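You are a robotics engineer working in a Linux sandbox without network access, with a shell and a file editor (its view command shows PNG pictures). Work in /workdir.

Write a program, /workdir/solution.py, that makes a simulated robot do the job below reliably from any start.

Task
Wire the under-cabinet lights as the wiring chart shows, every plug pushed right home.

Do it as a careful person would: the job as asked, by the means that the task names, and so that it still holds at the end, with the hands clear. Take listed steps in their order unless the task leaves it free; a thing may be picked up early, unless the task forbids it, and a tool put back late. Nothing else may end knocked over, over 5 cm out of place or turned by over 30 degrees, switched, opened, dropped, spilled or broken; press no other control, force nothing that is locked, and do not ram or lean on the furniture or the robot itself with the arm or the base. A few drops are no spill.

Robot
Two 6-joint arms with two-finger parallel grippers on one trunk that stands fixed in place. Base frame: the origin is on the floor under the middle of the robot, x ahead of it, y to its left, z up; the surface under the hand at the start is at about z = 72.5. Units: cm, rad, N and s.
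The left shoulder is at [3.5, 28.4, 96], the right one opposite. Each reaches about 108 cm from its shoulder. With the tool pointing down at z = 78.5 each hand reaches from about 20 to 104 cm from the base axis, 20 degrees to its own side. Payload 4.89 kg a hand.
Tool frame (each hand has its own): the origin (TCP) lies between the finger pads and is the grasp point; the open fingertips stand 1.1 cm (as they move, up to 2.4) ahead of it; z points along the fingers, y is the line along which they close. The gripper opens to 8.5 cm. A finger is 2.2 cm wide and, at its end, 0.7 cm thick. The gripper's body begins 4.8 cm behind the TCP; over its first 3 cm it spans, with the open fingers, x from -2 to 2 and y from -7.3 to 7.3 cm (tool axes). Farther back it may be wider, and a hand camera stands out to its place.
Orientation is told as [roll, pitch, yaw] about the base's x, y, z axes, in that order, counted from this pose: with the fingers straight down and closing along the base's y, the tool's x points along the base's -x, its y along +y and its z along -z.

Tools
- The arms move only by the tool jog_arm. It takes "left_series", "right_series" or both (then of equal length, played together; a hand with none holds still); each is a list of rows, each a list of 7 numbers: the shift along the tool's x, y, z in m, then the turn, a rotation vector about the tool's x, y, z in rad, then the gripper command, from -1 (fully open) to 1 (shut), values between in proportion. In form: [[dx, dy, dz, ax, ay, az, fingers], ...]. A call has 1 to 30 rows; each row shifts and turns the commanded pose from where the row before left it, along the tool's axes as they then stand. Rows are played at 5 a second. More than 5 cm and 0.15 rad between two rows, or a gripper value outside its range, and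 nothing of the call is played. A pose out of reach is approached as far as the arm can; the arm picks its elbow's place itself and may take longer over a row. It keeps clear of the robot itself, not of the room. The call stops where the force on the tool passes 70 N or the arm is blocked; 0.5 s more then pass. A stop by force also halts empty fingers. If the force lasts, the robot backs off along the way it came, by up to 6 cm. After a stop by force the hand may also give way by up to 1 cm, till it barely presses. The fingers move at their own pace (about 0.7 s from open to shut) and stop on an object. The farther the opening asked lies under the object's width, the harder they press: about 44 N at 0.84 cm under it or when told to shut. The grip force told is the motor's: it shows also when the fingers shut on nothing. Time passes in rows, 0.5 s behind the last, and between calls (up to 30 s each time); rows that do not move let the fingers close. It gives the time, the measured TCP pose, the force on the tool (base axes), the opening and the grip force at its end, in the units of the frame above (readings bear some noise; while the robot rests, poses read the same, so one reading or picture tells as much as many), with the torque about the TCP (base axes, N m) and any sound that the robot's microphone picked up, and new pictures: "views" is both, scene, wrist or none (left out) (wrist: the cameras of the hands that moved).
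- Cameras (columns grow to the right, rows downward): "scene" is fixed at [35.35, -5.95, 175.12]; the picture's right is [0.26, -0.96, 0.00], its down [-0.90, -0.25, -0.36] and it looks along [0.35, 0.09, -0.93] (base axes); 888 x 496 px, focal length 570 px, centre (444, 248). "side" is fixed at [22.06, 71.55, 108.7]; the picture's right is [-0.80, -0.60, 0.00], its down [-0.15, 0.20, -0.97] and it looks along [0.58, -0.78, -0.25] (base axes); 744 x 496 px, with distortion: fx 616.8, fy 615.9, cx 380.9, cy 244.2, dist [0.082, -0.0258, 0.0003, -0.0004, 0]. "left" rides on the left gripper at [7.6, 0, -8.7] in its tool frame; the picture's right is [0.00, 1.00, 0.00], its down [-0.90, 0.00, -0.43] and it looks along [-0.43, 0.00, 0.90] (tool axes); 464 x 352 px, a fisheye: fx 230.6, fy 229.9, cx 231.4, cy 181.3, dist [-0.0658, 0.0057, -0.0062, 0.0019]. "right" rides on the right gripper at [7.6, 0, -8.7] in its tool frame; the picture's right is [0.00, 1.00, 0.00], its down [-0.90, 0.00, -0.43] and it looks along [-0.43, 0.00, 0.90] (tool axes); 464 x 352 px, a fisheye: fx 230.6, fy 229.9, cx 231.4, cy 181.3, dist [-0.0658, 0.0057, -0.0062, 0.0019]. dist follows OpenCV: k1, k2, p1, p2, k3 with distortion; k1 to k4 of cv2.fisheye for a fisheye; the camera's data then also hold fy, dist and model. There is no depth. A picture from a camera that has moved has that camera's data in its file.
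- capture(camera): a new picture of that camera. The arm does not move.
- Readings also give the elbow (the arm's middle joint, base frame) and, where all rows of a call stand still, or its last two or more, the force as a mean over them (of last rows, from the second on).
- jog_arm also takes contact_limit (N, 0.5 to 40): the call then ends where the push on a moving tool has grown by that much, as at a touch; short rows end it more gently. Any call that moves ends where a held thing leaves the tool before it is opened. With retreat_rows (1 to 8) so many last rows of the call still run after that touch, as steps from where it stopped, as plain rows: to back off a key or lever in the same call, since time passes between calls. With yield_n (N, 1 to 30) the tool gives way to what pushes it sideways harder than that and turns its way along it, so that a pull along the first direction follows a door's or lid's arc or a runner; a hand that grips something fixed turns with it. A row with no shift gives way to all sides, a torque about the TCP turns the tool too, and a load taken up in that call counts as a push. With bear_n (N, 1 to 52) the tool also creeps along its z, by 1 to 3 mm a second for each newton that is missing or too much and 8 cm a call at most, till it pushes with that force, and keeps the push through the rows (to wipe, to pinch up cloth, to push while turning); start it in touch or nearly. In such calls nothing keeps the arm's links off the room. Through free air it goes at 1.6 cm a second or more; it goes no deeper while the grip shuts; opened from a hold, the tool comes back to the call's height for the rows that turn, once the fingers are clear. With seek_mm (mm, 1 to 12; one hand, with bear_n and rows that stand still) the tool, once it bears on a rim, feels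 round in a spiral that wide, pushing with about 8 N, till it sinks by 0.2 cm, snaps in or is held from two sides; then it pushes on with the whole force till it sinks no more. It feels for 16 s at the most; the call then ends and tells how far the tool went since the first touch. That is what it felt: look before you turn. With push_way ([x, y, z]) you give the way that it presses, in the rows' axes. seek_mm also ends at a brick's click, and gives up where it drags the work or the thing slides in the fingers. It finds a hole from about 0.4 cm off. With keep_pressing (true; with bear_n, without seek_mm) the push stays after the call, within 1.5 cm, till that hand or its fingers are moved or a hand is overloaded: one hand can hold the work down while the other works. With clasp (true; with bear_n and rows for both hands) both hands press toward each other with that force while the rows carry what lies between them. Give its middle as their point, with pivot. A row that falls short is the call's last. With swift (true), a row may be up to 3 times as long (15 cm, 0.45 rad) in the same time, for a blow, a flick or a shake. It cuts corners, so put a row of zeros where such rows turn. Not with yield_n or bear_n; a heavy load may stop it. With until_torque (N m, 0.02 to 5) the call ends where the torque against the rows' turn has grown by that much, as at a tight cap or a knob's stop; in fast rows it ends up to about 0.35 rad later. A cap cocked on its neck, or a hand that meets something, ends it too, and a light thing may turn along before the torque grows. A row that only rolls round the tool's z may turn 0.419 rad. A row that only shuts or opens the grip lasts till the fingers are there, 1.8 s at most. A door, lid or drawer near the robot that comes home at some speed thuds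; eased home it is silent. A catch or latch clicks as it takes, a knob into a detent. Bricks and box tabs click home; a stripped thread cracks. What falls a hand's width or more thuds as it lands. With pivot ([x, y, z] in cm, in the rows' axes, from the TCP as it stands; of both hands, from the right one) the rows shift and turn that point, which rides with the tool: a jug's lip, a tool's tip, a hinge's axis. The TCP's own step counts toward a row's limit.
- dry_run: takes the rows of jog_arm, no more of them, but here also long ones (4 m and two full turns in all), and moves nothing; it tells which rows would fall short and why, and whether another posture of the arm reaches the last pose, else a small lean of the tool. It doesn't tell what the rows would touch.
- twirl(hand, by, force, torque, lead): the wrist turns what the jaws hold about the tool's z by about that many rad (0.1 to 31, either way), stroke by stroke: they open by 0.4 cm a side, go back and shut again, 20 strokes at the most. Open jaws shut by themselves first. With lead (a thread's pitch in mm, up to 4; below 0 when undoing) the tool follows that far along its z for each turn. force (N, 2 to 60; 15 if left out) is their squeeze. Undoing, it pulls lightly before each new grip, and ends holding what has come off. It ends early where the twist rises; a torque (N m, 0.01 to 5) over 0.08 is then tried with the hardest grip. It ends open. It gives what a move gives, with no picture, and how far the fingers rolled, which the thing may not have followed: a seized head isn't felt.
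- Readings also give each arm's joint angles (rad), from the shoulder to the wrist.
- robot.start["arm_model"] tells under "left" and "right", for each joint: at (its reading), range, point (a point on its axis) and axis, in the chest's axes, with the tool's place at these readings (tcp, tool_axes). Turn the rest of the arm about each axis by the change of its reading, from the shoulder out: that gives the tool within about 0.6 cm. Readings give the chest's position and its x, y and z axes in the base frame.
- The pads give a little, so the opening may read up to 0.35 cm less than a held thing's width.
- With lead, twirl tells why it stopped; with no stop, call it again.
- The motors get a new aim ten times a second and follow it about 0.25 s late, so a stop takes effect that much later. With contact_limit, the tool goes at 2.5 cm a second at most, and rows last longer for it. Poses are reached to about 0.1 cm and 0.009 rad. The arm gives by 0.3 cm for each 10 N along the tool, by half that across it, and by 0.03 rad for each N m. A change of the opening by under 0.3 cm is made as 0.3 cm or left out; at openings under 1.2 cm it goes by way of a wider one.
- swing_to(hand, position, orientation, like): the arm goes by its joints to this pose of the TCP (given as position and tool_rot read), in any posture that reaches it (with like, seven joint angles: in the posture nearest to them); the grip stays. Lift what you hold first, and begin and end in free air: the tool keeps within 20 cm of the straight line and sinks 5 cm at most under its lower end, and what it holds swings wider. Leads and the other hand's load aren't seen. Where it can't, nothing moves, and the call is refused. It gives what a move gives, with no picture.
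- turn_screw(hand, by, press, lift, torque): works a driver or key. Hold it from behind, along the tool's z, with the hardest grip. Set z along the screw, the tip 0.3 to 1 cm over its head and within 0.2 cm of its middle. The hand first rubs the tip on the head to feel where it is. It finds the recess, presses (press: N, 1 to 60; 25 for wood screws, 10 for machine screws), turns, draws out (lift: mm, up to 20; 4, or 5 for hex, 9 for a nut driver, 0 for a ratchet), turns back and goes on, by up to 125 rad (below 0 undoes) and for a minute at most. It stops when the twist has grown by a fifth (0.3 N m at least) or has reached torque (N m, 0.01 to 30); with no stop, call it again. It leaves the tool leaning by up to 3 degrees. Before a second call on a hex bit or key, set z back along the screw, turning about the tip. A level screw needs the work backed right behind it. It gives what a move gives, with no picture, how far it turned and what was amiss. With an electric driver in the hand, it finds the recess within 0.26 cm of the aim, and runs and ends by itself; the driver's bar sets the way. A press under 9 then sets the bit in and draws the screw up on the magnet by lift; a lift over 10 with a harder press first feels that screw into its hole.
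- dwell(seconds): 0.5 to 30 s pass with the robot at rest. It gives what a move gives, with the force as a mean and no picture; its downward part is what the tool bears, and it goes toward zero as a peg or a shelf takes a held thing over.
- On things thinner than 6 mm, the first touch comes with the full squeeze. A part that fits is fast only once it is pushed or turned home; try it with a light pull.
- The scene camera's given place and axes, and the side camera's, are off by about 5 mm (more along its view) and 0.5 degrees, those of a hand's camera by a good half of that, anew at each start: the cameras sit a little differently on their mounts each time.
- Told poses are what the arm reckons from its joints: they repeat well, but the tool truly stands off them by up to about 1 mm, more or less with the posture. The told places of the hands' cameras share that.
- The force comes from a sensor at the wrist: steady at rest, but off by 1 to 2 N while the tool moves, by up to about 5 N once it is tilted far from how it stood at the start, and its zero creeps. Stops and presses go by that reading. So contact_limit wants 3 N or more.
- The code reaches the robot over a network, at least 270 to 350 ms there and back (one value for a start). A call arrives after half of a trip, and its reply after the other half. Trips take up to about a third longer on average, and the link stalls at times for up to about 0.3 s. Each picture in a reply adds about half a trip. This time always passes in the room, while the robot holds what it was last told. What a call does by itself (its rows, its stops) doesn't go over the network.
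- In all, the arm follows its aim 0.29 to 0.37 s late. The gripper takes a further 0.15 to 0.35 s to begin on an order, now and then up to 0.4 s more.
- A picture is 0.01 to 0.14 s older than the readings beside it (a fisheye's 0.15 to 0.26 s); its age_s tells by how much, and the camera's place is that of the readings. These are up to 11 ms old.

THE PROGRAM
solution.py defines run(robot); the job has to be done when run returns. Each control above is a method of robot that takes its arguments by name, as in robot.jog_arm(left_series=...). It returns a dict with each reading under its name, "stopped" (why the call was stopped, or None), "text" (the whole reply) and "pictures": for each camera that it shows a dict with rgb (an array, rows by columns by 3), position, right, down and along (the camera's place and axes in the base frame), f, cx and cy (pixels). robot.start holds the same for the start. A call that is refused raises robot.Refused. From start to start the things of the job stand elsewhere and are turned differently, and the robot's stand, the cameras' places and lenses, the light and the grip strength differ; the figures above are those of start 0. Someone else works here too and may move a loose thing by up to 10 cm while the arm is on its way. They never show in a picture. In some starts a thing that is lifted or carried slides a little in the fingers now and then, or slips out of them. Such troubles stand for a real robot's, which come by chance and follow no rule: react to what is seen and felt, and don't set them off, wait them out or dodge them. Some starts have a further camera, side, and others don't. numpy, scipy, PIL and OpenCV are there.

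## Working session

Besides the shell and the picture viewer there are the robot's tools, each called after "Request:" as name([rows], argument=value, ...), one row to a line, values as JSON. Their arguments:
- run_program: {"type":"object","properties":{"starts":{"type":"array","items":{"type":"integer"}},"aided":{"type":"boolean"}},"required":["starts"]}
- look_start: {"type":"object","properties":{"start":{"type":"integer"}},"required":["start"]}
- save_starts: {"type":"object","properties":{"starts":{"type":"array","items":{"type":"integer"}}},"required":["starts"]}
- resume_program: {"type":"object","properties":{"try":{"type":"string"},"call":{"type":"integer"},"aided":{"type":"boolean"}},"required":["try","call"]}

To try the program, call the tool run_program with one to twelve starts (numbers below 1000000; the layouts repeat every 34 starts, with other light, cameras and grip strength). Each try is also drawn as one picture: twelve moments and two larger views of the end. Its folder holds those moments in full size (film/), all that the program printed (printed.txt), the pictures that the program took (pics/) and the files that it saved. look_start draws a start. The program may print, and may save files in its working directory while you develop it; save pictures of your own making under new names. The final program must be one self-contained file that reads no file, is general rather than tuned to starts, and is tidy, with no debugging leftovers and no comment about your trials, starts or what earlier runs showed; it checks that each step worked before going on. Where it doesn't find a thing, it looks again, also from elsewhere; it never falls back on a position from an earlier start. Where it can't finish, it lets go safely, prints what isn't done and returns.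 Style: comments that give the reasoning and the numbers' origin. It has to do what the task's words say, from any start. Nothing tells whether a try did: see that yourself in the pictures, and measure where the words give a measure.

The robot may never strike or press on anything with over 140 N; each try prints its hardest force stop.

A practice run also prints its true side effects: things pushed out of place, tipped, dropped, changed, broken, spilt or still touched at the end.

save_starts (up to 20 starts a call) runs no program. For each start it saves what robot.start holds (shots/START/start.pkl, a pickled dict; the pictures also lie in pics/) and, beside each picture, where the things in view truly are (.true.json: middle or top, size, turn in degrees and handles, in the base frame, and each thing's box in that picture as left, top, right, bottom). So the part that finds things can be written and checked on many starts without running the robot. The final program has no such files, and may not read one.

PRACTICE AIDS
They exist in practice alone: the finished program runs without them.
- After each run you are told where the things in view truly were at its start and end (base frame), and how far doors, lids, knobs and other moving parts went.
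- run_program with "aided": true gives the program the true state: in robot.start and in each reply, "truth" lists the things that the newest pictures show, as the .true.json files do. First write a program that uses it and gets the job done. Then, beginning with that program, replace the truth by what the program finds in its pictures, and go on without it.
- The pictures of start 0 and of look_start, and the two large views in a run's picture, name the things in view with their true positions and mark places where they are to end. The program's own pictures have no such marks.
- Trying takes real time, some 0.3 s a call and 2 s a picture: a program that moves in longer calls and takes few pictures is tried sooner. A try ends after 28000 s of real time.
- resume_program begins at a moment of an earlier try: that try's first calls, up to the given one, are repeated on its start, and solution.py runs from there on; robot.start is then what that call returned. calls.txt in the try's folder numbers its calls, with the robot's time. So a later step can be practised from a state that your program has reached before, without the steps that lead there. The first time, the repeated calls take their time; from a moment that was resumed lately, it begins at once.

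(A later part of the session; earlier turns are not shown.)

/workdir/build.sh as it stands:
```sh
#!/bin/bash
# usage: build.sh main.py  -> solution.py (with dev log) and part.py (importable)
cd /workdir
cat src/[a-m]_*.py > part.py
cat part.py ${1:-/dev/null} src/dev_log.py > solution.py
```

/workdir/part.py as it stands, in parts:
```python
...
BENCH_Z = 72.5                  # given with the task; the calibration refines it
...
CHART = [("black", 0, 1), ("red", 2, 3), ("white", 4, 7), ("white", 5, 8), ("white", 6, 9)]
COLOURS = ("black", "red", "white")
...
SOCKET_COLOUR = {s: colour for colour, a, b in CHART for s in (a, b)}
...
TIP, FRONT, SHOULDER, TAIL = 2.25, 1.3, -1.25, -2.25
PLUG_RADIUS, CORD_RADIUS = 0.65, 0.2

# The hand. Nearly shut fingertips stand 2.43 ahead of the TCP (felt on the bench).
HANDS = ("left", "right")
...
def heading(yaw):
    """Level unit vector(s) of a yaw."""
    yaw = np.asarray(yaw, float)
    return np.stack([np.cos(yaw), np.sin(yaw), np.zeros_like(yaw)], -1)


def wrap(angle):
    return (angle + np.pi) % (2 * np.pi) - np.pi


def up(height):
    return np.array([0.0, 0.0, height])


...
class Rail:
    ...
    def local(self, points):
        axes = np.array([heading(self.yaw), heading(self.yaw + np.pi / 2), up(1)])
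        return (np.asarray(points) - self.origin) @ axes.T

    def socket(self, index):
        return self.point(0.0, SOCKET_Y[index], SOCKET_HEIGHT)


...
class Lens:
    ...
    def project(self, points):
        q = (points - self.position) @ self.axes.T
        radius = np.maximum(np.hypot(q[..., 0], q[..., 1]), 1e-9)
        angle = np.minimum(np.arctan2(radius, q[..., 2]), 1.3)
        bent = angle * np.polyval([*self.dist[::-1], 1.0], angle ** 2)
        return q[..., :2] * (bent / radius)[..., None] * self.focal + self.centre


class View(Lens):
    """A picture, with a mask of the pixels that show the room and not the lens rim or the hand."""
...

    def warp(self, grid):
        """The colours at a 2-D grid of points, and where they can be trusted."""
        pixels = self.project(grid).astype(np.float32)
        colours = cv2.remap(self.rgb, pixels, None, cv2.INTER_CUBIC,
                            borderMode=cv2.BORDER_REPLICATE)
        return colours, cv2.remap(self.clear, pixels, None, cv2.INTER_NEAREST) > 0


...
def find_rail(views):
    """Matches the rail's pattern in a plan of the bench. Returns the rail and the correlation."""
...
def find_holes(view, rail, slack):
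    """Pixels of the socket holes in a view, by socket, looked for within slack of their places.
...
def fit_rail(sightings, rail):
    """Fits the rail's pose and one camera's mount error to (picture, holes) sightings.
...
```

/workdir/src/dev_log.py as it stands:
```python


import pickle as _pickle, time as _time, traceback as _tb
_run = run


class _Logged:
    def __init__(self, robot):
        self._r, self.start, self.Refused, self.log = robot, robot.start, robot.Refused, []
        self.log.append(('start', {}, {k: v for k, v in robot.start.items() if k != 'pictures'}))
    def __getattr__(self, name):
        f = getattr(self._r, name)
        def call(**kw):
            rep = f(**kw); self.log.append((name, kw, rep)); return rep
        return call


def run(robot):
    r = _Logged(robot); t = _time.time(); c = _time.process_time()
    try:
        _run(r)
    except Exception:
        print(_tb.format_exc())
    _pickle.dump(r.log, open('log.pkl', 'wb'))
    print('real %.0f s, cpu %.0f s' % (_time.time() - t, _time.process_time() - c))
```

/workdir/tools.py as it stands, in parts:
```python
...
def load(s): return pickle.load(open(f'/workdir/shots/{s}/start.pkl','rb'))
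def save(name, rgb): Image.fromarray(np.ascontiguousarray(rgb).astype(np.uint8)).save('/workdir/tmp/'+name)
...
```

```bash
cd /workdir && python - <<'E'
import re
s=open('src/c_view.py').read()
s=s.replace('''    def warp(self, grid):
        """The colours at a 2-D grid of points, and where they can be trusted."""
        pixels = self.project(grid).astype(np.float32)
        colours = cv2.remap(self.rgb, pixels, None, cv2.INTER_CUBIC,
                            borderMode=cv2.BORDER_REPLICATE)
        return colours, cv2.remap(self.clear, pixels, None, cv2.INTER_NEAREST) > 0
''','''    def warp(self, grid, image=None):
        """The picture, or an image made of it, at a 2-D grid of points; and which are seen."""
        pixels = self.project(grid).astype(np.float32)
        values = cv2.remap(self.rgb if image is None else image, pixels, None, cv2.INTER_LINEAR,
                           borderMode=cv2.BORDER_REPLICATE)
        return values, cv2.remap(self.clear, pixels, None, cv2.INTER_NEAREST) > 0

    def sort_colours(self, rail):
        """Sets self.shares: how much of each pixel is black, red and white lead, from 0 to 1.

        Colours are taken relative to the bench's wood, which takes out exposure and colour cast.
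        So taken, white has 0.5 more blue than red and red 0.55 more red than green; black is
        0.7 darker than the wood, and shadows up to 0.2. Shadows leave the hue alone.
        """
        x, y = np.meshgrid(np.arange(-22, -1, 0.5), np.arange(-46, 30, 0.5))
        colours, seen = self.warp(rail.point(x, y))
        wood = np.median(colours[seen], axis=0) if seen.any() else self.rgb.mean((0, 1))
        red, green, blue = np.moveaxis(self.rgb / wood, 2, 0)
        dark = 1.0 - np.maximum(red, green)
        shares = [(dark - 0.2) / 0.45, (red - green - 0.05) / 0.4,
                  (blue - red - 0.15 * np.maximum(dark, 0.0) - 0.03) / 0.35]
        self.shares = np.clip(np.dstack(shares), 0.0, 1.0)
        return self
''')
open('src/c_view.py','w').write(s)
E
cat > src/d_leads.py <<'E'


# ------------------------------------------------------------------------------------------------
# Plugs and cords
# ------------------------------------------------------------------------------------------------

@dataclass(eq=False)
class Plug:
    colour: str
    centre: np.ndarray
    yaw: float
    rise: float = 0.0           # of the tip above the level
    match: float = 0.0          # 1 for a perfect likeness, about 0.3 for a mere cord
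    socket: int = None

    @property
    def axis(self):
        return np.cos(self.rise) * heading(self.yaw) + up(np.sin(self.rise))

    def point(self, along, across=0.0):
        along, across = (np.asarray(c, float)[..., None] for c in (along, across))
        return self.centre + along * self.axis + across * heading(self.yaw + np.pi / 2)


@dataclass(eq=False)
class Lead:
    plugs: tuple
    cord: np.ndarray            # points from the first plug's tail to the second's
    cost: float                 # about the number of steps along it where no cord was seen

    @property
    def colour(self):
        return self.plugs[0].colour


def plug_template(along, across, blur):
    """A plug's outline with a stub of cord, and where that counts: not on the shiny barrel."""
    radius = np.interp(along, [TAIL, SHOULDER], [CORD_RADIUS, PLUG_RADIUS])
    inside = np.minimum(radius - abs(across), FRONT - along)
    barrel = (along > FRONT + 0.1) & (along < TIP + 0.2) & (abs(across) < 0.45)
    window = (along > -3.6) & (along < 3.4) & (abs(across) < radius + 0.6) & ~barrel
    return np.clip(0.5 + inside / (2 * blur), 0.0, 1.0), window


def fit_plug(views, guess):
    """Fits a plug's pose to the views, near ones counting most, and rates the likeness."""
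    along, across = np.meshgrid(np.arange(-3.6, 3.4, 0.15), np.arange(-1.275, 1.3, 0.15))
    shape, window = plug_template(along, across, 0.17)
    if guess.socket is not None:
        window &= along < 0.3                               # farther on the rail is behind it
    channel = COLOURS.index(guess.colour)

    def posed(v):
        return Plug(guess.colour, v[:3], v[3], v[4], socket=guess.socket)

    def samples(plug, view):
        # A round body's outline lies across both its axis and the line of sight.
        side = np.cross(plug.axis, plug.centre - view.position)
        grid = plug.point(along) + across[..., None] * side / np.linalg.norm(side)
        shares, seen = view.warp(grid, view.shares)
        return shares[..., channel][window], seen[window]

    weights = {view: samples(guess, view)[1] / np.linalg.norm(guess.centre - view.position) ** 6
               for view in views}
    total = sum(weights.values())
    if (total > 0).mean() < 0.7:
        return Plug(guess.colour, guess.centre, guess.yaw, guess.rise, 0.0, guess.socket)
    weights = {view: np.sqrt(weight / (total + 1e-30)) for view, weight in weights.items()
               if weight.sum() > 0.04 * total.sum()}

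    def misfit(v):
        return np.concatenate([weight * (samples(posed(v), view)[0] - shape[window])
                               for view, weight in weights.items()])

    # Where the views don't tell, a plug is level and at the height of the guess.
    start = np.r_[guess.centre, guess.yaw, guess.rise]
    stiffness = np.array([0.3, 0.3, 2.0, 0.5, 8.0])
    steps = np.diag([0.06, 0.06, 0.06, 0.03, 0.03])

    def residuals(v):
        return np.r_[misfit(v), stiffness * (v - start)]

    def slopes(v):
        return np.array([(residuals(v + s) - residuals(v - s)) / (2 * s.sum()) for s in steps]).T

    v = least_squares(residuals, start, slopes, max_nfev=10, ftol=1e-3).x
    plug = posed(v)
    plug.match = 1.0 - np.sum(misfit(v) ** 2) / np.sum(shape[window] ** 2)
    return plug


class Bench:
    """The colour shares of several views, laid onto level planes in front of the rail.

    A cord shows sharply only on the plane at its own height, where the views agree.
    """

    CELL, LEVEL, LOWEST = 0.2, 0.6, -0.5

    def __init__(self, views, rail):
        self.views, self.rail = views, rail
        x, y = np.meshgrid(np.arange(-46, 2, self.CELL), np.arange(-60, 44, self.CELL),
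                           indexing="ij")
        self.corner = np.array([x[0, 0], y[0, 0], self.LOWEST])
        planes = []
        for height in np.arange(self.LOWEST, 6.0, self.LEVEL):
            grid = rail.point(x, y, height)
            total, weights = np.zeros((*x.shape, 3), np.float32), np.full(x.shape, 1e-20)
            for view in views:
                shares, seen = view.warp(grid, view.shares)
                weight = seen / np.sum((grid - view.position) ** 2, axis=2) ** 3
                total += weight[..., None] * shares
                weights += weight
            planes.append((total / weights[..., None]).astype(np.float32))
        self.shares = {colour: np.ascontiguousarray(np.stack(planes, 2)[..., channel])
                       for channel, colour in enumerate(COLOURS)}

    def share(self, colour, points):
        cells = (self.rail.local(points) - self.corner) / [self.CELL, self.CELL, self.LEVEL]
        return ndimage.map_coordinates(self.shares[colour], cells.T, order=1, mode="nearest")

    def loose_plugs(self, colour, count):
        """The count places that look most like a plug on the bench."""
        plan = self.shares[colour][:, :, round((PLUG_RADIUS - self.LOWEST) / self.LEVEL)].copy()
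        plan[round((-0.6 - self.corner[0]) / self.CELL):] = 0.0     # the rail
        u, v = (np.indices((41, 41)) - 20) * self.CELL
        yaws = np.arange(36) * np.pi / 18
        matches = []
        for yaw in yaws:
            cos, sin = np.cos(yaw), np.sin(yaw)
            shape, window = plug_template(cos * u + sin * v, cos * v - sin * u, 0.2)
            matches.append((2 * cv2.filter2D(plan, -1, shape * window)
                            - cv2.filter2D(plan ** 2, -1, window * 1.0))
                           / np.sum(window * shape ** 2))
        matches = np.array(matches)
        plugs = []
        while len(plugs) < count and matches.max() > 0.35:
            turn, i, j = np.unravel_index(matches.argmax(), matches.shape)
            place = self.corner[:2] + np.array([i, j]) * self.CELL
            guess = Plug(colour, self.rail.point(*place, PLUG_RADIUS), self.rail.yaw + yaws[turn])
            plugs.append(fit_plug(self.views, guess))
            matches[:, max(i - 5, 0):i + 6, max(j - 5, 0):j + 6] = 0.0
        return plugs

    def plug_at(self, index):
        """The likeliest plug sticking in a socket."""
        centre = self.rail.socket(index) - FRONT * heading(self.rail.yaw)
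        return fit_plug(self.views, Plug(SOCKET_COLOUR[index], centre, self.rail.yaw, socket=index))

    def trace(self, plug, ends):
        """Follows the cord from a plug. Returns the cheapest lead to each of ends that it reaches.

        A beam search in steps along the cord. A step costs 1 where no thin line of the colour
        runs its way, and more for bending, since the cords are springy; all cords of a colour
        are of one length, so a wrong turn at a crossing shows in the length too.
        """
        step, width = 0.7, 500
        length = CORD_LENGTH[plug.colour]
        turns, climbs = (m.ravel() for m in np.meshgrid(np.arange(-5, 6) * 0.1, [-0.25, 0, 0.25]))
        bend_cost = (turns / 0.3) ** 2 + 0.12 * (climbs != 0)
        points, yaws, costs = plug.point(TAIL)[None], np.array([plug.yaw + np.pi]), np.zeros(1)
        history, found = [(points, None)], {}
        for taken in range(1, round((length + 5) / step)):
            parents = np.repeat(np.arange(len(points)), len(turns))
            yaws = (yaws[:, None] + turns).ravel()
            climb = np.tile(climbs, len(points))
            points = points[parents] + heading(yaws) * np.sqrt(step ** 2 - climb ** 2)[:, None]
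            points[:, 2] = np.clip(points[:, 2] + climb, BENCH_Z - 0.5, BENCH_Z + 5.5)
            side = 0.55 * heading(yaws + np.pi / 2)
            line = self.share(plug.colour, points) - 0.5 * (
                self.share(plug.colour, points + side) + self.share(plug.colour, points - side))
            costs = (costs[:, None] + bend_cost).ravel() + 1.0 - np.tanh(line / 0.35)
            # Of paths that have come to the same place and heading only the best goes on.
            order = np.argsort(costs)[:8 * width]
            keys = np.c_[points[order] / [0.25, 0.25, 0.5], yaws[order] / 0.15].round()
            keep = order[np.sort(np.unique(keys @ [1, 1e3, 1e6, 1e9], return_index=True)[1])[:width]]
            points, yaws, costs = points[keep], yaws[keep], costs[keep]
            history.append((points, parents[keep]))
            for end in ends if taken * step > length - 5 else ():
                miss = (end.point(TAIL) - points) * [1.0, 1.0, 0.4]
                ahead = miss @ end.axis
                totals = (costs + (np.sum(miss ** 2, axis=1) - 0.8 * ahead ** 2) / 0.4 ** 2
                          + (wrap(yaws - end.yaw) / 0.3) ** 2
                          + ((taken * step + ahead - length) / 0.9) ** 2)
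                at = totals.argmin()
                if totals[at] < found.get(end, (60.0,))[0]:
                    found[end] = (totals[at], taken, at)
        leads = []
        for end, (cost, taken, at) in found.items():
            cord = []
            for points, parents in history[taken::-1]:
                cord.append(points[at])
                at = parents[at] if parents is not None else None
            leads.append(Lead((plug, end), np.array(cord[::-1]), cost))
        return leads

    def leads(self, colour, sockets):
        """The leads of a colour that explain the views best, given the sockets that may hold one.

        Also returns by how much the cost of any other pairing of their plugs is higher.
        """
        count = sum(name == colour for name, _, _ in CHART)
        plugs = [self.plug_at(index) for index in sockets if SOCKET_COLOUR[index] == colour]
        plugs = [plug for plug in plugs if plug.match > 0.35]
        seated = [plug.centre for plug in plugs]
        plugs += self.loose_plugs(colour, 2 * count + 2 - len(plugs))
        plugs = [plug for plug in plugs if plug.match > 0.35]
        best = {}
        for plug in plugs:
            for lead in self.trace(plug, [end for end in plugs if end is not plug]):
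                lead.cost += sum(20.0 * max(0.8 - end.match, 0.0) for end in lead.plugs)
                if lead.cost < getattr(best.get(frozenset(lead.plugs)), "cost", np.inf):
                    best[frozenset(lead.plugs)] = lead
        readings = []
        for size in range(count + 1):
            for leads in itertools.combinations(best.values(), size):
                if len({plug for lead in leads for plug in lead.plugs}) == 2 * size:
                    missing = 60.0 * (count - size)
                    readings.append((sum(lead.cost for lead in leads) + missing, list(leads)))
        readings.sort(key=lambda reading: reading[0])
        margin = readings[1][0] - readings[0][0] if len(readings) > 1 else 0.0
        return readings[0][1], margin
E
python - <<'E'
s=open('/workdir/src/a_head.py').read()
s=s.replace("PLUG_RADIUS, CORD_RADIUS = 0.65, 0.2\n","PLUG_RADIUS, CORD_RADIUS = 0.65, 0.2\nCORD_LENGTH = {\"black\": 33.0, \"red\": 33.0, \"white\": 36.0}    # tail to tail, as traced\n")
open('/workdir/src/a_head.py','w').write(s)
E
./build.sh src/x_collect.py
cat > dev.py <<'E'
import pickle,sys,time
from tools import *
import part as S
def log(run): return pickle.load(open(f'/workdir/runs/{run}/log.pkl','rb'))
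def pics(L): return [(i,k['camera'],list(r['pictures'].values())[0],r.get('truth')) for i,(n,k,r) in enumerate(L) if n=='capture']
def calib(P,n=10):
    rail,sc=S.find_rail([S.View(p,np.zeros(6)) for _,_,p,_ in P[:2]])
    R={};E={}
    for h in S.HANDS:
        R[h],E[h],m=S.fit_rail([(p,S.find_holes(S.View(p,np.zeros(6)),rail,1.5)) for _,hh,p,_ in P[2:n] if hh==h],rail)
    return S.Rail((R['left'].origin+R['right'].origin)/2,(R['left'].yaw+R['right'].yaw)/2),E
def tplugs(t):
    t=t['things'] if isinstance(t,dict) else t
    return [(x['name'].split()[0],np.array(x['centre']),np.radians(x['yaw']+90)) for x in t if 'plug' in x['name']]
def plan(views,rail,z=0.65,k=10,box=(-42,4,-54,38)):
    X,Y=np.meshgrid(np.arange(box[1],box[0],-1/k),np.arange(box[3],box[2],-1/k),indexing='ij'); g=rail.point(X,Y,z)
    tot=0;W=1e-30
    for v in views:
        c,s=v.warp(g); w=s/np.linalg.norm(g-v.position,axis=2)**16; tot=tot+c*w[...,None]; W=W+w*1e0
    im=np.ascontiguousarray(np.clip(tot/W[...,None],0,255).astype(np.uint8))
    def px(p):
        q=rail.local(p); return np.stack([(box[3]-q[...,1])*k,(box[1]-q[...,0])*k],-1).round().astype(np.int32)
    return im,px
COL=[(0,0,255),(0,200,0),(255,0,255),(0,200,255),(255,128,0)]
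def draw(im,px,leads):
    for i,l in enumerate(leads):
        for p in px(l.cord): cv2.circle(im,tuple(int(c) for c in p),1,COL[i%5],-1)
        for p in l.plugs:
            cv2.arrowedLine(im,tuple(int(c) for c in px(p.point(-1.25))),tuple(int(c) for c in px(p.point(2.25))),COL[i%5],1,tipLength=0.2)
    return im
E
cat > t2.py <<'E'
from dev import *
ims=[]
for run in sys.argv[1:]:
    P=pics(log(run)); rail,E=calib(P)
    views=[S.View(p,E[h]).sort_colours(rail) for _,h,p,_ in P[10:14]]
    T=[t for q in P[10:14] for t in tplugs(q[3])]
    t=time.time(); b=S.Bench(views,rail); t1=time.time(); A=[]
    for c in S.COLOURS:
        ls,m=b.leads(c,[]); A+=ls
        for l in ls:
            s=''
            for p in l.plugs:
                tt=min(T,key=lambda t:np.linalg.norm(t[1]-p.centre)); d=p.centre-tt[1]
                s+=' [m%.2f d %.2f %.2f %.2f a%.0f r%.0f]'%(p.match,d@S.heading(p.yaw),d@S.heading(p.yaw+np.pi/2),d[2],np.degrees(S.wrap(p.yaw-tt[2])),np.degrees(p.rise))
            ln=np.linalg.norm(np.diff(np.vstack([l.cord,l.plugs[1].point(S.TAIL)])[[*range(len(l.cord)-1),-1],:2],axis=0),axis=1).sum()
            print(c,'cost %.1f margin %.1f len %.1f'%(l.cost,m,ln),s)
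    print(run,'time %.1f %.1f'%(t1-t,time.time()-t1))
    im,px=plan(views,rail); ims.append(draw(im,px,A))
save('a.png',grid(ims,2))
E
python t2.py 009_start13 009_start15 009_start29 008_start10
```

```text
red cost 28.2 margin 31.8 len 29.1  [m0.97 d -0.12 0.22 0.07 a0 r0] [m0.96 d -0.20 0.16 0.14 a-1 r2]
white cost 10.1 margin 49.9 len 36.4  [m0.95 d 0.08 0.18 0.07 a-0 r3] [m0.96 d 0.16 0.12 0.05 a0 r0]
white cost 9.2 margin 49.9 len 36.5  [m0.94 d 0.06 0.08 0.06 a-0 r2] [m0.95 d 0.07 0.10 0.21 a-1 r4]
white cost 7.6 margin 49.9 len 36.1  [m0.95 d 0.06 0.02 0.33 a-0 r1] [m0.95 d 0.16 0.03 0.22 a0 r2]
009_start13 time 0.5 4.7
black cost 30.1 margin 29.9 len 28.6  [m0.88 d 0.21 -0.17 0.08 a-0 r1] [m0.90 d 0.17 -0.22 0.03 a-0 r2]
red cost 29.4 margin 30.6 len 29.2  [m0.97 d 0.20 -0.11 0.20 a0 r0] [m0.91 d 0.19 -0.13 0.25 a-2 r1]
white cost 9.3 margin 0.0 len 36.3  [m0.97 d 0.12 -0.11 0.39 a-0 r2] [m0.94 d -0.04 -0.09 0.39 a-1 r2]
white cost 12.0 margin 0.0 len 36.1  [m0.94 d 0.04 -0.08 0.39 a-1 r2] [m0.95 d 0.06 -0.13 0.32 a0 r2]
white cost 8.1 margin 0.0 len 35.9  [m0.97 d -0.05 -0.04 0.35 a0 r3] [m0.95 d -0.13 -0.05 0.25 a-1 r1]
009_start15 time 0.4 4.6
black cost 38.9 margin 0.1 len 28.2  [m0.96 d -0.16 -0.00 -0.18 a1 r-1] [m0.91 d -0.19 -0.01 -0.12 a0 r1]
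red cost 31.6 margin 28.4 len 29.1  [m0.95 d -0.21 -0.00 0.11 a-1 r2] [m0.94 d -0.22 -0.06 0.11 a-1 r0]
white cost 9.6 margin 0.0 len 36.2  [m0.96 d -0.03 -0.04 0.18 a-1 r2] [m0.96 d -0.12 -0.00 0.28 a0 r2]
white cost 7.8 margin 0.0 len 36.0  [m0.95 d -0.00 -0.04 0.31 a-1 r3] [m0.96 d -0.01 -0.01 0.19 a-0 r4]
white cost 9.5 margin 0.0 len 36.1  [m0.96 d -0.07 0.06 0.05 a-0 r2] [m0.95 d -0.20 0.05 0.19 a-0 r4]
009_start29 time 0.4 4.4
black cost 31.6 margin 28.4 len 28.4  [m0.92 d 0.00 -0.22 -0.07 a2 r-1] [m0.96 d 0.02 -0.24 -0.08 a1 r-1]
red cost 34.9 margin 25.1 len 29.0  [m0.94 d -0.10 -0.18 0.32 a-1 r1] [m0.94 d -0.16 -0.21 0.26 a-0 r-0]
white cost 10.6 margin 0.0 len 35.6  [m0.97 d -0.07 0.08 0.17 a0 r-1] [m0.97 d -0.10 0.06 0.26 a0 r2]
white cost 9.3 margin 0.0 len 36.0  [m0.95 d -0.11 -0.11 0.46 a-1 r3] [m0.96 d -0.20 -0.06 0.36 a-1 r3]
white cost 9.1 margin 0.0 len 36.3  [m0.95 d -0.17 0.06 0.25 a-0 r2] [m0.96 d -0.20 -0.05 0.38 a-1 r2]
008_start10 time 0.4 4.5
```

View /workdir/tmp/a.png

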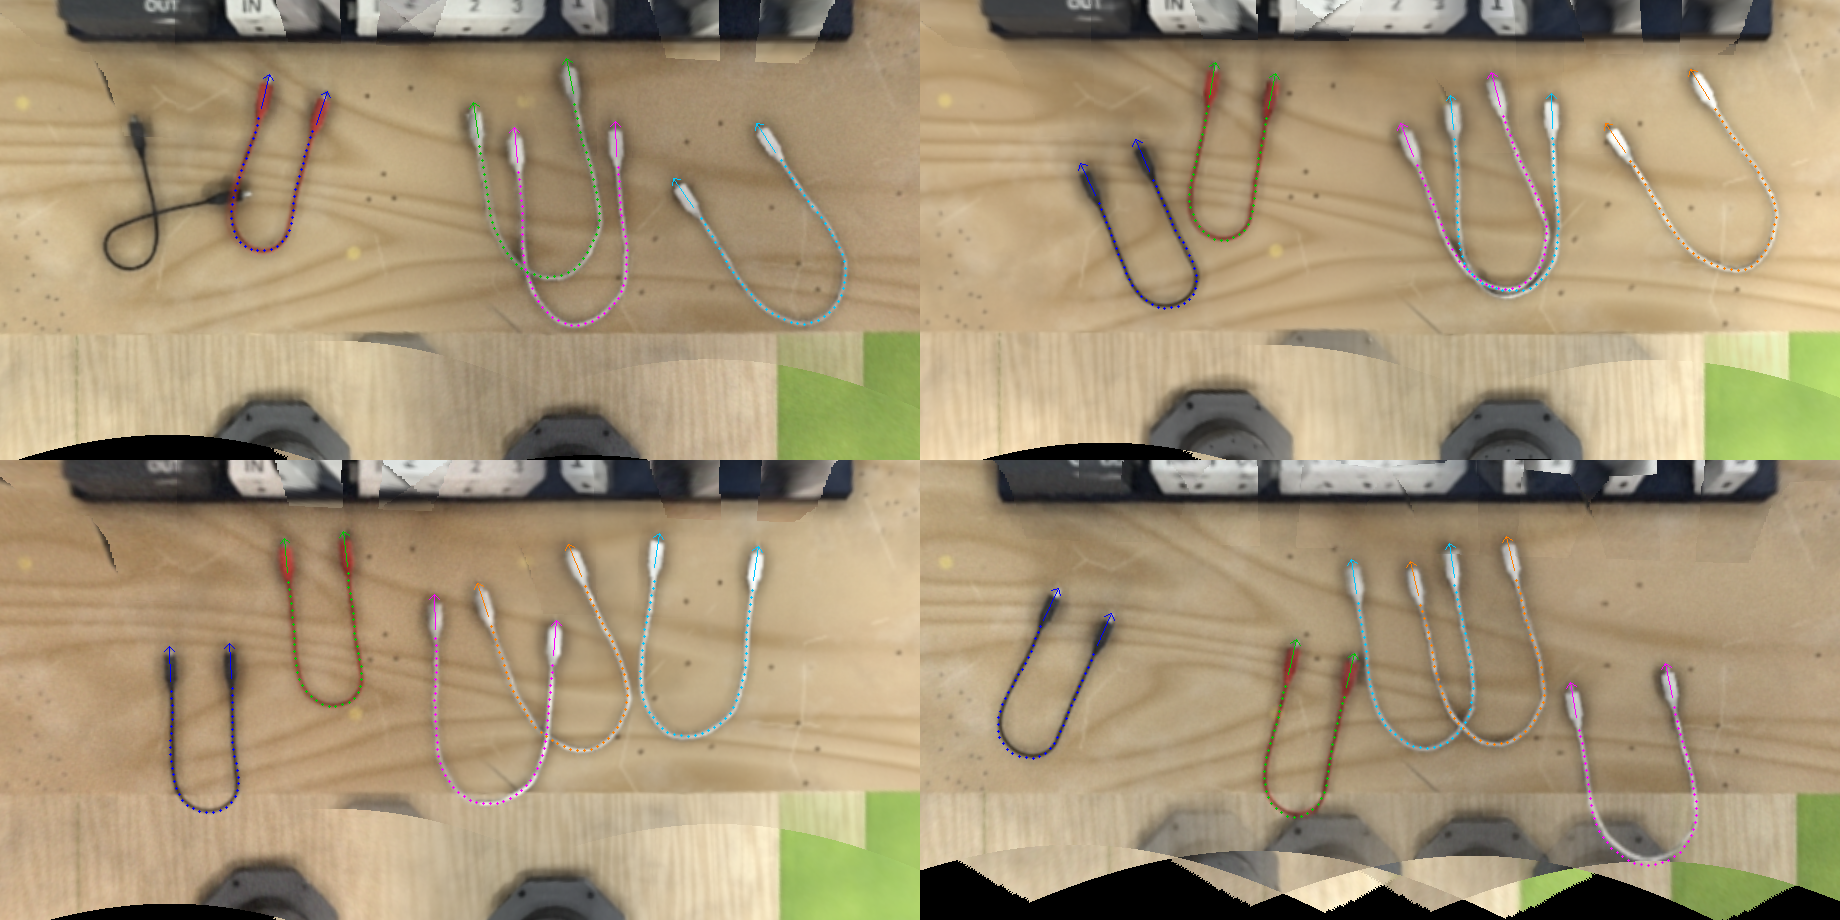

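```bash
cd /workdir && python - <<'E'
s=open('src/a_head.py').read()
s=s.replace('{"black": 33.0, "red": 33.0, "white": 36.0}','{"black": 28.0, "red": 28.0, "white": 36.0}')
open('src/a_head.py','w').write(s)
s=open('src/d_leads.py').read()
s=s.replace('''        shares, seen = view.warp(grid, view.shares)
        return shares[..., channel][window], seen[window]

    weights = {view: samples(guess, view)[1] / np.linalg.norm(guess.centre - view.position) ** 6
               for view in views}''','''        shares, seen = view.warp(grid, view.shares)
        shares = shares[window]
        # A lead of another colour may lie on top and hide it.
        hidden = np.delete(shares, channel, axis=1).max(1) * shape[window]
        return np.minimum(shares[:, channel] + 0.7 * hidden, 1.0), seen[window]

    weights = {view: samples(guess, view)[1] / np.linalg.norm(guess.centre - view.position) ** 6
               for view in views}''')
s=s.replace('''        while len(plugs) < count and matches.max() > 0.35:
            turn, i, j = np.unravel_index(matches.argmax(), matches.shape)
            place = self.corner[:2] + np.array([i, j]) * self.CELL
            guess = Plug(colour, self.rail.point(*place, PLUG_RADIUS), self.rail.yaw + yaws[turn])
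            plugs.append(fit_plug(self.views, guess))
            matches[:, max(i - 5, 0):i + 6, max(j - 5, 0):j + 6] = 0.0
        return plugs
''','''        for _ in range(count):
            turn, i, j = np.unravel_index(matches.argmax(), matches.shape)
            place = self.corner[:2] + np.array([i, j]) * self.CELL
            guess = Plug(colour, self.rail.point(*place, PLUG_RADIUS), self.rail.yaw + yaws[turn])
            plugs.append(fit_plug(self.views, guess))
            # The same plug also matches shifted along itself; it may point the other way, though.
            near = (u * np.cos(yaws[turn]) + v * np.sin(yaws[turn])) ** 2 / 9.0 + u ** 2 + v ** 2
            matches[:, max(i - 5, 0):i + 6, max(j - 5, 0):j + 6] = 0.0
        return plugs
''')
open('src/d_leads.py','w').write(s)
E
sed -n 95,135p src/d_leads.py
```

```text
class Bench:
    """The colour shares of several views, laid onto level planes in front of the rail.

    A cord shows sharply only on the plane at its own height, where the views agree.
    """

    CELL, LEVEL, LOWEST = 0.2, 0.6, -0.5

    def __init__(self, views, rail):
        self.views, self.rail = views, rail
        x, y = np.meshgrid(np.arange(-46, 2, self.CELL), np.arange(-60, 44, self.CELL),
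                           indexing="ij")
        self.corner = np.array([x[0, 0], y[0, 0], self.LOWEST])
        planes = []
        for height in np.arange(self.LOWEST, 6.0, self.LEVEL):
            grid = rail.point(x, y, height)
            total, weights = np.zeros((*x.shape, 3), np.float32), np.full(x.shape, 1e-20)
            for view in views:
                shares, seen = view.warp(grid, view.shares)
                weight = seen / np.sum((grid - view.position) ** 2, axis=2) ** 3
                total += weight[..., None] * shares
                weights += weight
            planes.append((total / weights[..., None]).astype(np.float32))
        self.shares = {colour: np.ascontiguousarray(np.stack(planes, 2)[..., channel])
                       for channel, colour in enumerate(COLOURS)}

    def share(self, colour, points):
        cells = (self.rail.local(points) - self.corner) / [self.CELL, self.CELL, self.LEVEL]
        return ndimage.map_coordinates(self.shares[colour], cells.T, order=1, mode="nearest")

    def loose_plugs(self, colour, count):
        """The count places that look most like a plug on the bench."""
        plan = self.shares[colour][:, :, round((PLUG_RADIUS - self.LOWEST) / self.LEVEL)].copy()
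        plan[round((-0.6 - self.corner[0]) / self.CELL):] = 0.0     # the rail
        u, v = (np.indices((41, 41)) - 20) * self.CELL
        yaws = np.arange(36) * np.pi / 18
        matches = []
        for yaw in yaws:
            cos, sin = np.cos(yaw), np.sin(yaw)
            shape, window = plug_template(cos * u + sin * v, cos * v - sin * u, 0.2)
            matches.append((2 * cv2.filter2D(plan, -1, shape * window)
```

```bash
cd /workdir && python - <<'E'
s=open('src/d_leads.py').read()
a=s.index('    def loose_plugs'); b=s.index('    def plug_at')
s=s[:a]+'''    def loose_plugs(self, colour, count):
        """The count places that look most like a plug on the bench."""
        plan = self.shares[colour][:, :, round((PLUG_RADIUS - self.LOWEST) / self.LEVEL)].copy()
        plan[round((-0.4 - self.corner[0]) / self.CELL):] = 0.0     # the rail
        u, v = (np.indices((41, 41)) - 20) * self.CELL
        yaws = np.arange(36) * np.pi / 18
        best, best_yaw = np.zeros(plan.shape), np.zeros(plan.shape)
        for yaw in yaws:
            cos, sin = np.cos(yaw), np.sin(yaw)
            shape, window = plug_template(cos * u + sin * v, cos * v - sin * u, 0.2)
            match = (2 * cv2.filter2D(plan, -1, shape * window)
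                     - cv2.filter2D(plan ** 2, -1, window * 1.0)) / np.sum(window * shape ** 2)
            best_yaw[match > best] = yaw
            best = np.maximum(best, match)
        x, y = np.indices(plan.shape) * self.CELL + self.corner[:2, None, None]
        plugs = []
        while len(plugs) < count and best.max() > 0.3:
            at = best.argmax()
            dx, dy, yaw = x - x.flat[at], y - y.flat[at], best_yaw.flat[at]
            centre = self.rail.point(x.flat[at], y.flat[at], PLUG_RADIUS)
            plugs.append(fit_plug(self.views, Plug(colour, centre, wrap(self.rail.yaw + yaw))))
            best[(abs(dx * np.cos(yaw) + dy * np.sin(yaw)) < 2.8)
                 & (abs(dy * np.cos(yaw) - dx * np.sin(yaw)) < 0.9)] = 0.0
        return plugs

'''+s[b:]
s=s.replace('''        plugs = [self.plug_at(index) for index in sockets if SOCKET_COLOUR[index] == colour]
        plugs = [plug for plug in plugs if plug.match > 0.35]
        seated = [plug.centre for plug in plugs]
        plugs += self.loose_plugs(colour, 2 * count + 2 - len(plugs))
        plugs = [plug for plug in plugs if plug.match > 0.35]
''','''        plugs = [self.plug_at(index) for index in sockets if SOCKET_COLOUR[index] == colour]
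        plugs = [plug for plug in plugs if plug.match > 0.35]
        for plug in self.loose_plugs(colour, 2 * count + 2 - len(plugs)):
            if plug.match > 0.35 and all(np.linalg.norm((plug.centre - other.centre)[:2]) > 1.0
                                         for other in plugs):
                plugs.append(plug)
''')
open('src/d_leads.py','w').write(s)
E
./build.sh src/x_collect.py; python t2.py 009_start13 009_start15 009_start29 008_start4
```

```text
red cost 15.6 margin 44.4 len 28.7  [m0.98 d -0.12 0.23 0.01 a0 r1] [m0.98 d -0.20 0.18 0.08 a-1 r2]
white cost 10.3 margin 49.7 len 36.6  [m0.96 d 0.17 0.12 0.04 a0 r0] [m0.95 d 0.09 0.18 0.06 a-0 r3]
white cost 8.9 margin 49.7 len 36.2  [m0.95 d 0.06 0.08 0.05 a-0 r2] [m0.95 d 0.07 0.11 0.21 a-1 r4]
white cost 7.6 margin 49.7 len 36.0  [m0.95 d 0.06 0.02 0.33 a-0 r1] [m0.95 d 0.16 0.03 0.22 a0 r2]
009_start13 time 0.5 4.7
black cost 10.7 margin 49.3 len 28.0  [m0.88 d 0.21 -0.17 0.08 a-0 r1] [m0.90 d 0.18 -0.22 0.03 a-0 r2]
red cost 17.7 margin 42.3 len 28.9  [m0.98 d 0.19 -0.10 0.19 a-0 r1] [m0.96 d 0.19 -0.09 0.19 a-1 r1]
white cost 9.2 margin 5.6 len 36.3  [m0.97 d 0.12 -0.11 0.38 a-0 r2] [m0.95 d -0.04 -0.08 0.36 a-1 r2]
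white cost 12.2 margin 5.6 len 35.9  [m0.96 d 0.03 -0.12 0.30 a0 r2] [m0.95 d 0.04 -0.07 0.35 a-1 r2]
white cost 8.1 margin 5.6 len 35.8  [m0.97 d -0.04 -0.04 0.34 a0 r2] [m0.96 d -0.12 -0.05 0.25 a-1 r1]
009_start15 time 0.4 4.8
black cost 14.5 margin 45.5 len 27.8  [m0.96 d -0.13 -0.00 -0.17 a1 r-1] [m0.91 d -0.17 -0.01 -0.11 a0 r1]
red cost 18.8 margin 41.2 len 29.0  [m0.97 d -0.21 0.00 0.10 a-1 r2] [m0.96 d -0.21 -0.05 0.07 a-1 r1]
white cost 9.6 margin 50.4 len 36.1  [m0.96 d -0.02 -0.04 0.17 a-1 r2] [m0.96 d -0.12 0.00 0.27 a0 r2]
white cost 7.9 margin 50.4 len 36.2  [m0.96 d -0.00 -0.00 0.17 a0 r3] [m0.95 d -0.00 -0.04 0.30 a-1 r3]
white cost 9.3 margin 50.4 len 36.2  [m0.96 d -0.20 0.05 0.18 a-0 r3] [m0.96 d -0.05 0.06 0.05 a-0 r2]
009_start29 time 0.5 5.1
black cost 13.5 margin 46.5 len 27.6  [m0.95 d -0.02 -0.11 -0.09 a-0 r1] [m0.69 d -0.21 -0.00 -0.12 a0 r3]
red cost 17.7 margin 42.3 len 29.3  [m0.98 d -0.00 -0.09 0.07 a-0 r2] [m0.98 d 0.01 -0.10 0.05 a1 r0]
white cost 9.5 margin 50.5 len 36.2  [m0.96 d 0.04 -0.19 0.17 a0 r2] [m0.95 d -0.04 -0.15 0.16 a1 r3]
white cost 9.2 margin 50.5 len 36.3  [m0.95 d 0.07 -0.18 0.19 a-1 r3] [m0.97 d 0.03 -0.18 0.16 a0 r2]
white cost 8.1 margin 50.5 len 36.2  [m0.95 d 0.06 -0.23 0.24 a-0 r3] [m0.96 d -0.02 -0.18 0.17 a-1 r2]
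008_start4 time 0.5 4.9
```

```bash
cd /workdir && cat > t3.py <<'E'
from dev import *
P=pics(log('009_start13')); rail,E=calib(P)
views=[S.View(p,E[h]).sort_colours(rail) for _,h,p,_ in P[10:14]]
b=S.Bench(views,rail)
ps=b.loose_plugs('black',4)
for p in ps: print(p)
for L in (26,27,28,29,30,31):
    S.CORD_LENGTH['black']=S.CORD_LENGTH['red']=L
    print(L,[[round(l.cost,1) for l in b.leads(c,[])[0]] for c in ('black','red')])
im=np.dstack([b.shares[c][::-1,::-1,2] for c in ('red','white','black')])*255
save('a.png',cv2.resize(im,None,fx=3,fy=3))
E
python t3.py
```

```text
Plug(colour='black', centre=array([78.51452932, 34.59597659, 73.16443685]), yaw=np.float64(0.1860876891709582), rise=np.float64(-0.020645311208348283), match=np.float64(0.908316995594116), socket=None)
Plug(colour='black', centre=array([49.38329152, 25.51930428, 73.17959503]), yaw=np.float64(2.3964134129844354), rise=np.float64(-0.019405524665988664), match=np.float64(0.7256136452394628), socket=None)
Plug(colour='black', centre=array([72.31501199, 25.42162963, 73.39978103]), yaw=np.float64(-1.3480515301724278), rise=np.float64(-0.03530633067891151), match=np.float64(0.7232223712820426), socket=None)
Plug(colour='black', centre=array([70.30542076, 32.99358617, 73.15704194]), yaw=np.float64(-2.985697167253865), rise=np.float64(-0.043996014024474124), match=np.float64(0.6425003768777302), socket=None)
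26 [[], [np.float64(25.5)]]
27 [[], [np.float64(19.3)]]
28 [[], [np.float64(15.6)]]
29 [[], [np.float64(14.0)]]
30 [[], [np.float64(14.6)]]
31 [[], [np.float64(16.7)]]
```

View /workdir/tmp/a.png

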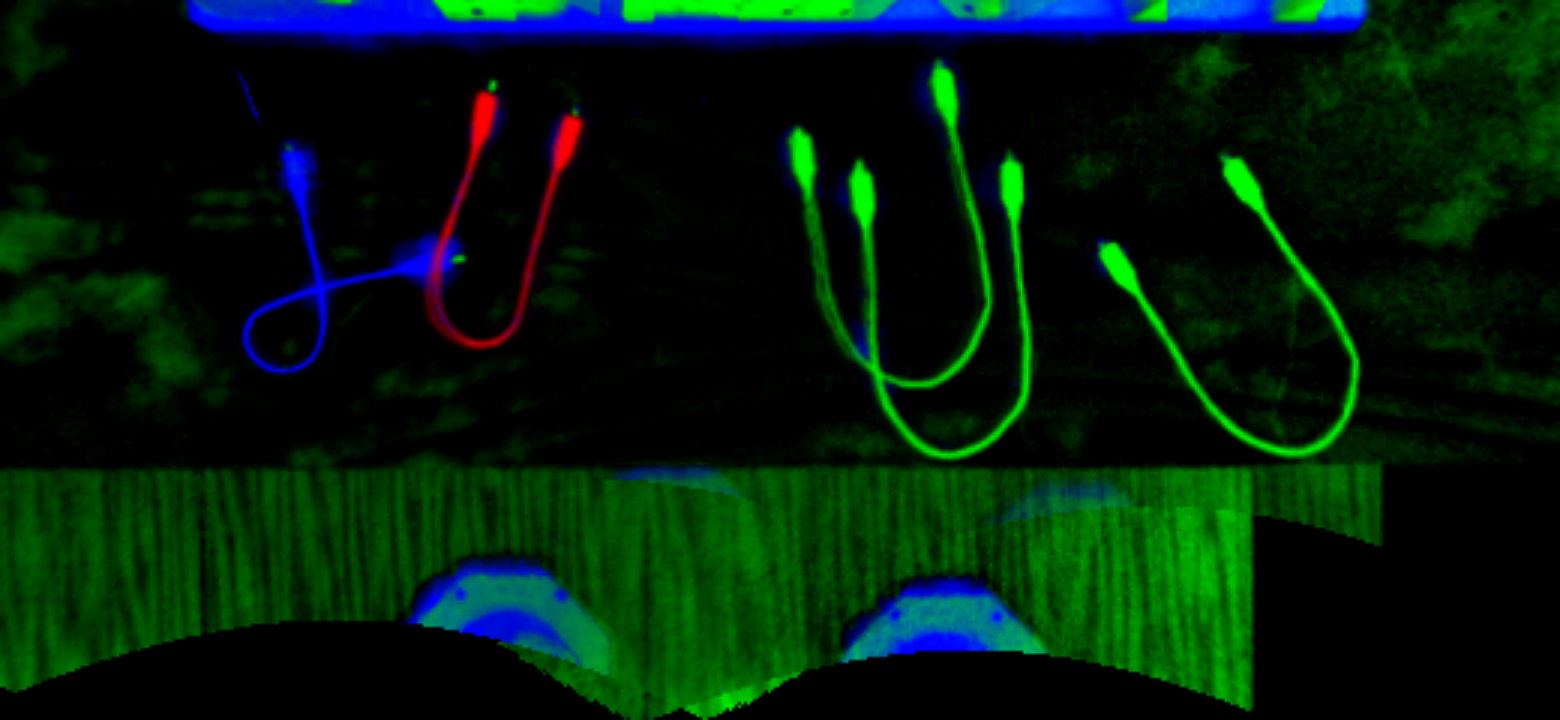

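```bash
cd /workdir && python - <<'E'
s=open('src/d_leads.py').read()
s=s.replace("bend_cost = (turns / 0.3) ** 2 + 0.12 * (climbs != 0)","bend_cost = (turns / 0.45) ** 2 + 0.06 * (climbs != 0)")
s=s.replace("+ 1.0 - np.tanh(line / 0.35)","+ 1.0 - np.tanh(line / 0.3)")
open('src/d_leads.py','w').write(s)
s=open('src/a_head.py').read()
s=s.replace('{"black": 28.0, "red": 28.0, "white": 36.0}','{"black": 28.0, "red": 29.3, "white": 36.1}')
open('src/a_head.py','w').write(s)
E
./build.sh src/x_collect.py; python t2.py 009_start13 009_start15 008_start13 008_start4 | cut -c1-50
python - <<'E'
import pickle
L=pickle.load(open('/workdir/runs/005_start2/log.pkl','rb'))
print([(t) for t,r in L])
E
```

```text
black cost 9.7 margin 50.3 len 28.0  [m0.91 d -0.0
red cost 7.1 margin 52.9 len 28.8  [m0.98 d -0.20 
white cost 5.1 margin 29.7 len 36.5  [m0.95 d 0.09
white cost 4.3 margin 29.7 len 36.3  [m0.95 d 0.06
white cost 3.6 margin 29.7 len 36.0  [m0.95 d 0.06
009_start13 time 0.5 4.4
black cost 5.2 margin 54.8 len 28.2  [m0.90 d 0.18
red cost 8.9 margin 51.1 len 29.0  [m0.96 d 0.19 -
white cost 4.4 margin 5.8 len 36.3  [m0.95 d -0.04
white cost 6.4 margin 5.8 len 36.1  [m0.95 d 0.04 
white cost 3.7 margin 5.8 len 36.0  [m0.96 d -0.12
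009_start15 time 0.4 4.5
black cost 9.7 margin 50.3 len 28.1  [m0.92 d -0.2
red cost 7.4 margin 52.6 len 28.9  [m0.98 d -0.21 
white cost 4.3 margin 32.4 len 36.2  [m0.97 d -0.1
white cost 3.7 margin 32.4 len 36.2  [m0.96 d -0.1
white cost 3.3 margin 32.4 len 36.0  [m0.96 d -0.0
008_start13 time 0.4 4.5
black cost 7.6 margin 52.4 len 27.8  [m0.95 d -0.0
red cost 9.0 margin 51.0 len 29.2  [m0.98 d 0.01 -
white cost 4.4 margin 55.5 len 36.2  [m0.96 d 0.04
white cost 4.5 margin 55.5 len 36.2  [m0.95 d 0.07
white cost 3.9 margin 55.5 len 36.2  [m0.95 d 0.06
008_start4 time 0.4 4.3
['', 'sc', '', '', '', '', '', 'cap', '', '', 'sv', '', 'sv', '', 'sv', '', '', '', '', 'cap', '', 'cap', '', '', 'cap', '', 'sv', '', 'sv', 'sc', '', '', '', '', '', 'cap', '', '', '', '', 'cap', '', 'cap', '', '', 'cap', '', 'sv', '', 'sv', 'sc', '', '', '', '', '', 'cap', '', '', '', '', 'cap', '', 'cap', '', '', 'cap', '', 'sv', '', 'sv', 'sc', '', '', '', '', '', 'cap', '', '', '', '', 'cap', '', 'cap', '', '', 'cap', '', 'sv', '', 'sv', 'sc', '', '', '', '', '', 'cap', '', '', '', '', 'cap', '', 'cap', '', '', 'cap', '', 'sv', '', 'sv', 'sc', '', '', '', '', '', 'cap', '', '', '', '', 'cap', '', 'cap', '', '', 'cap', '', 'sv', '', 'sv']
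```

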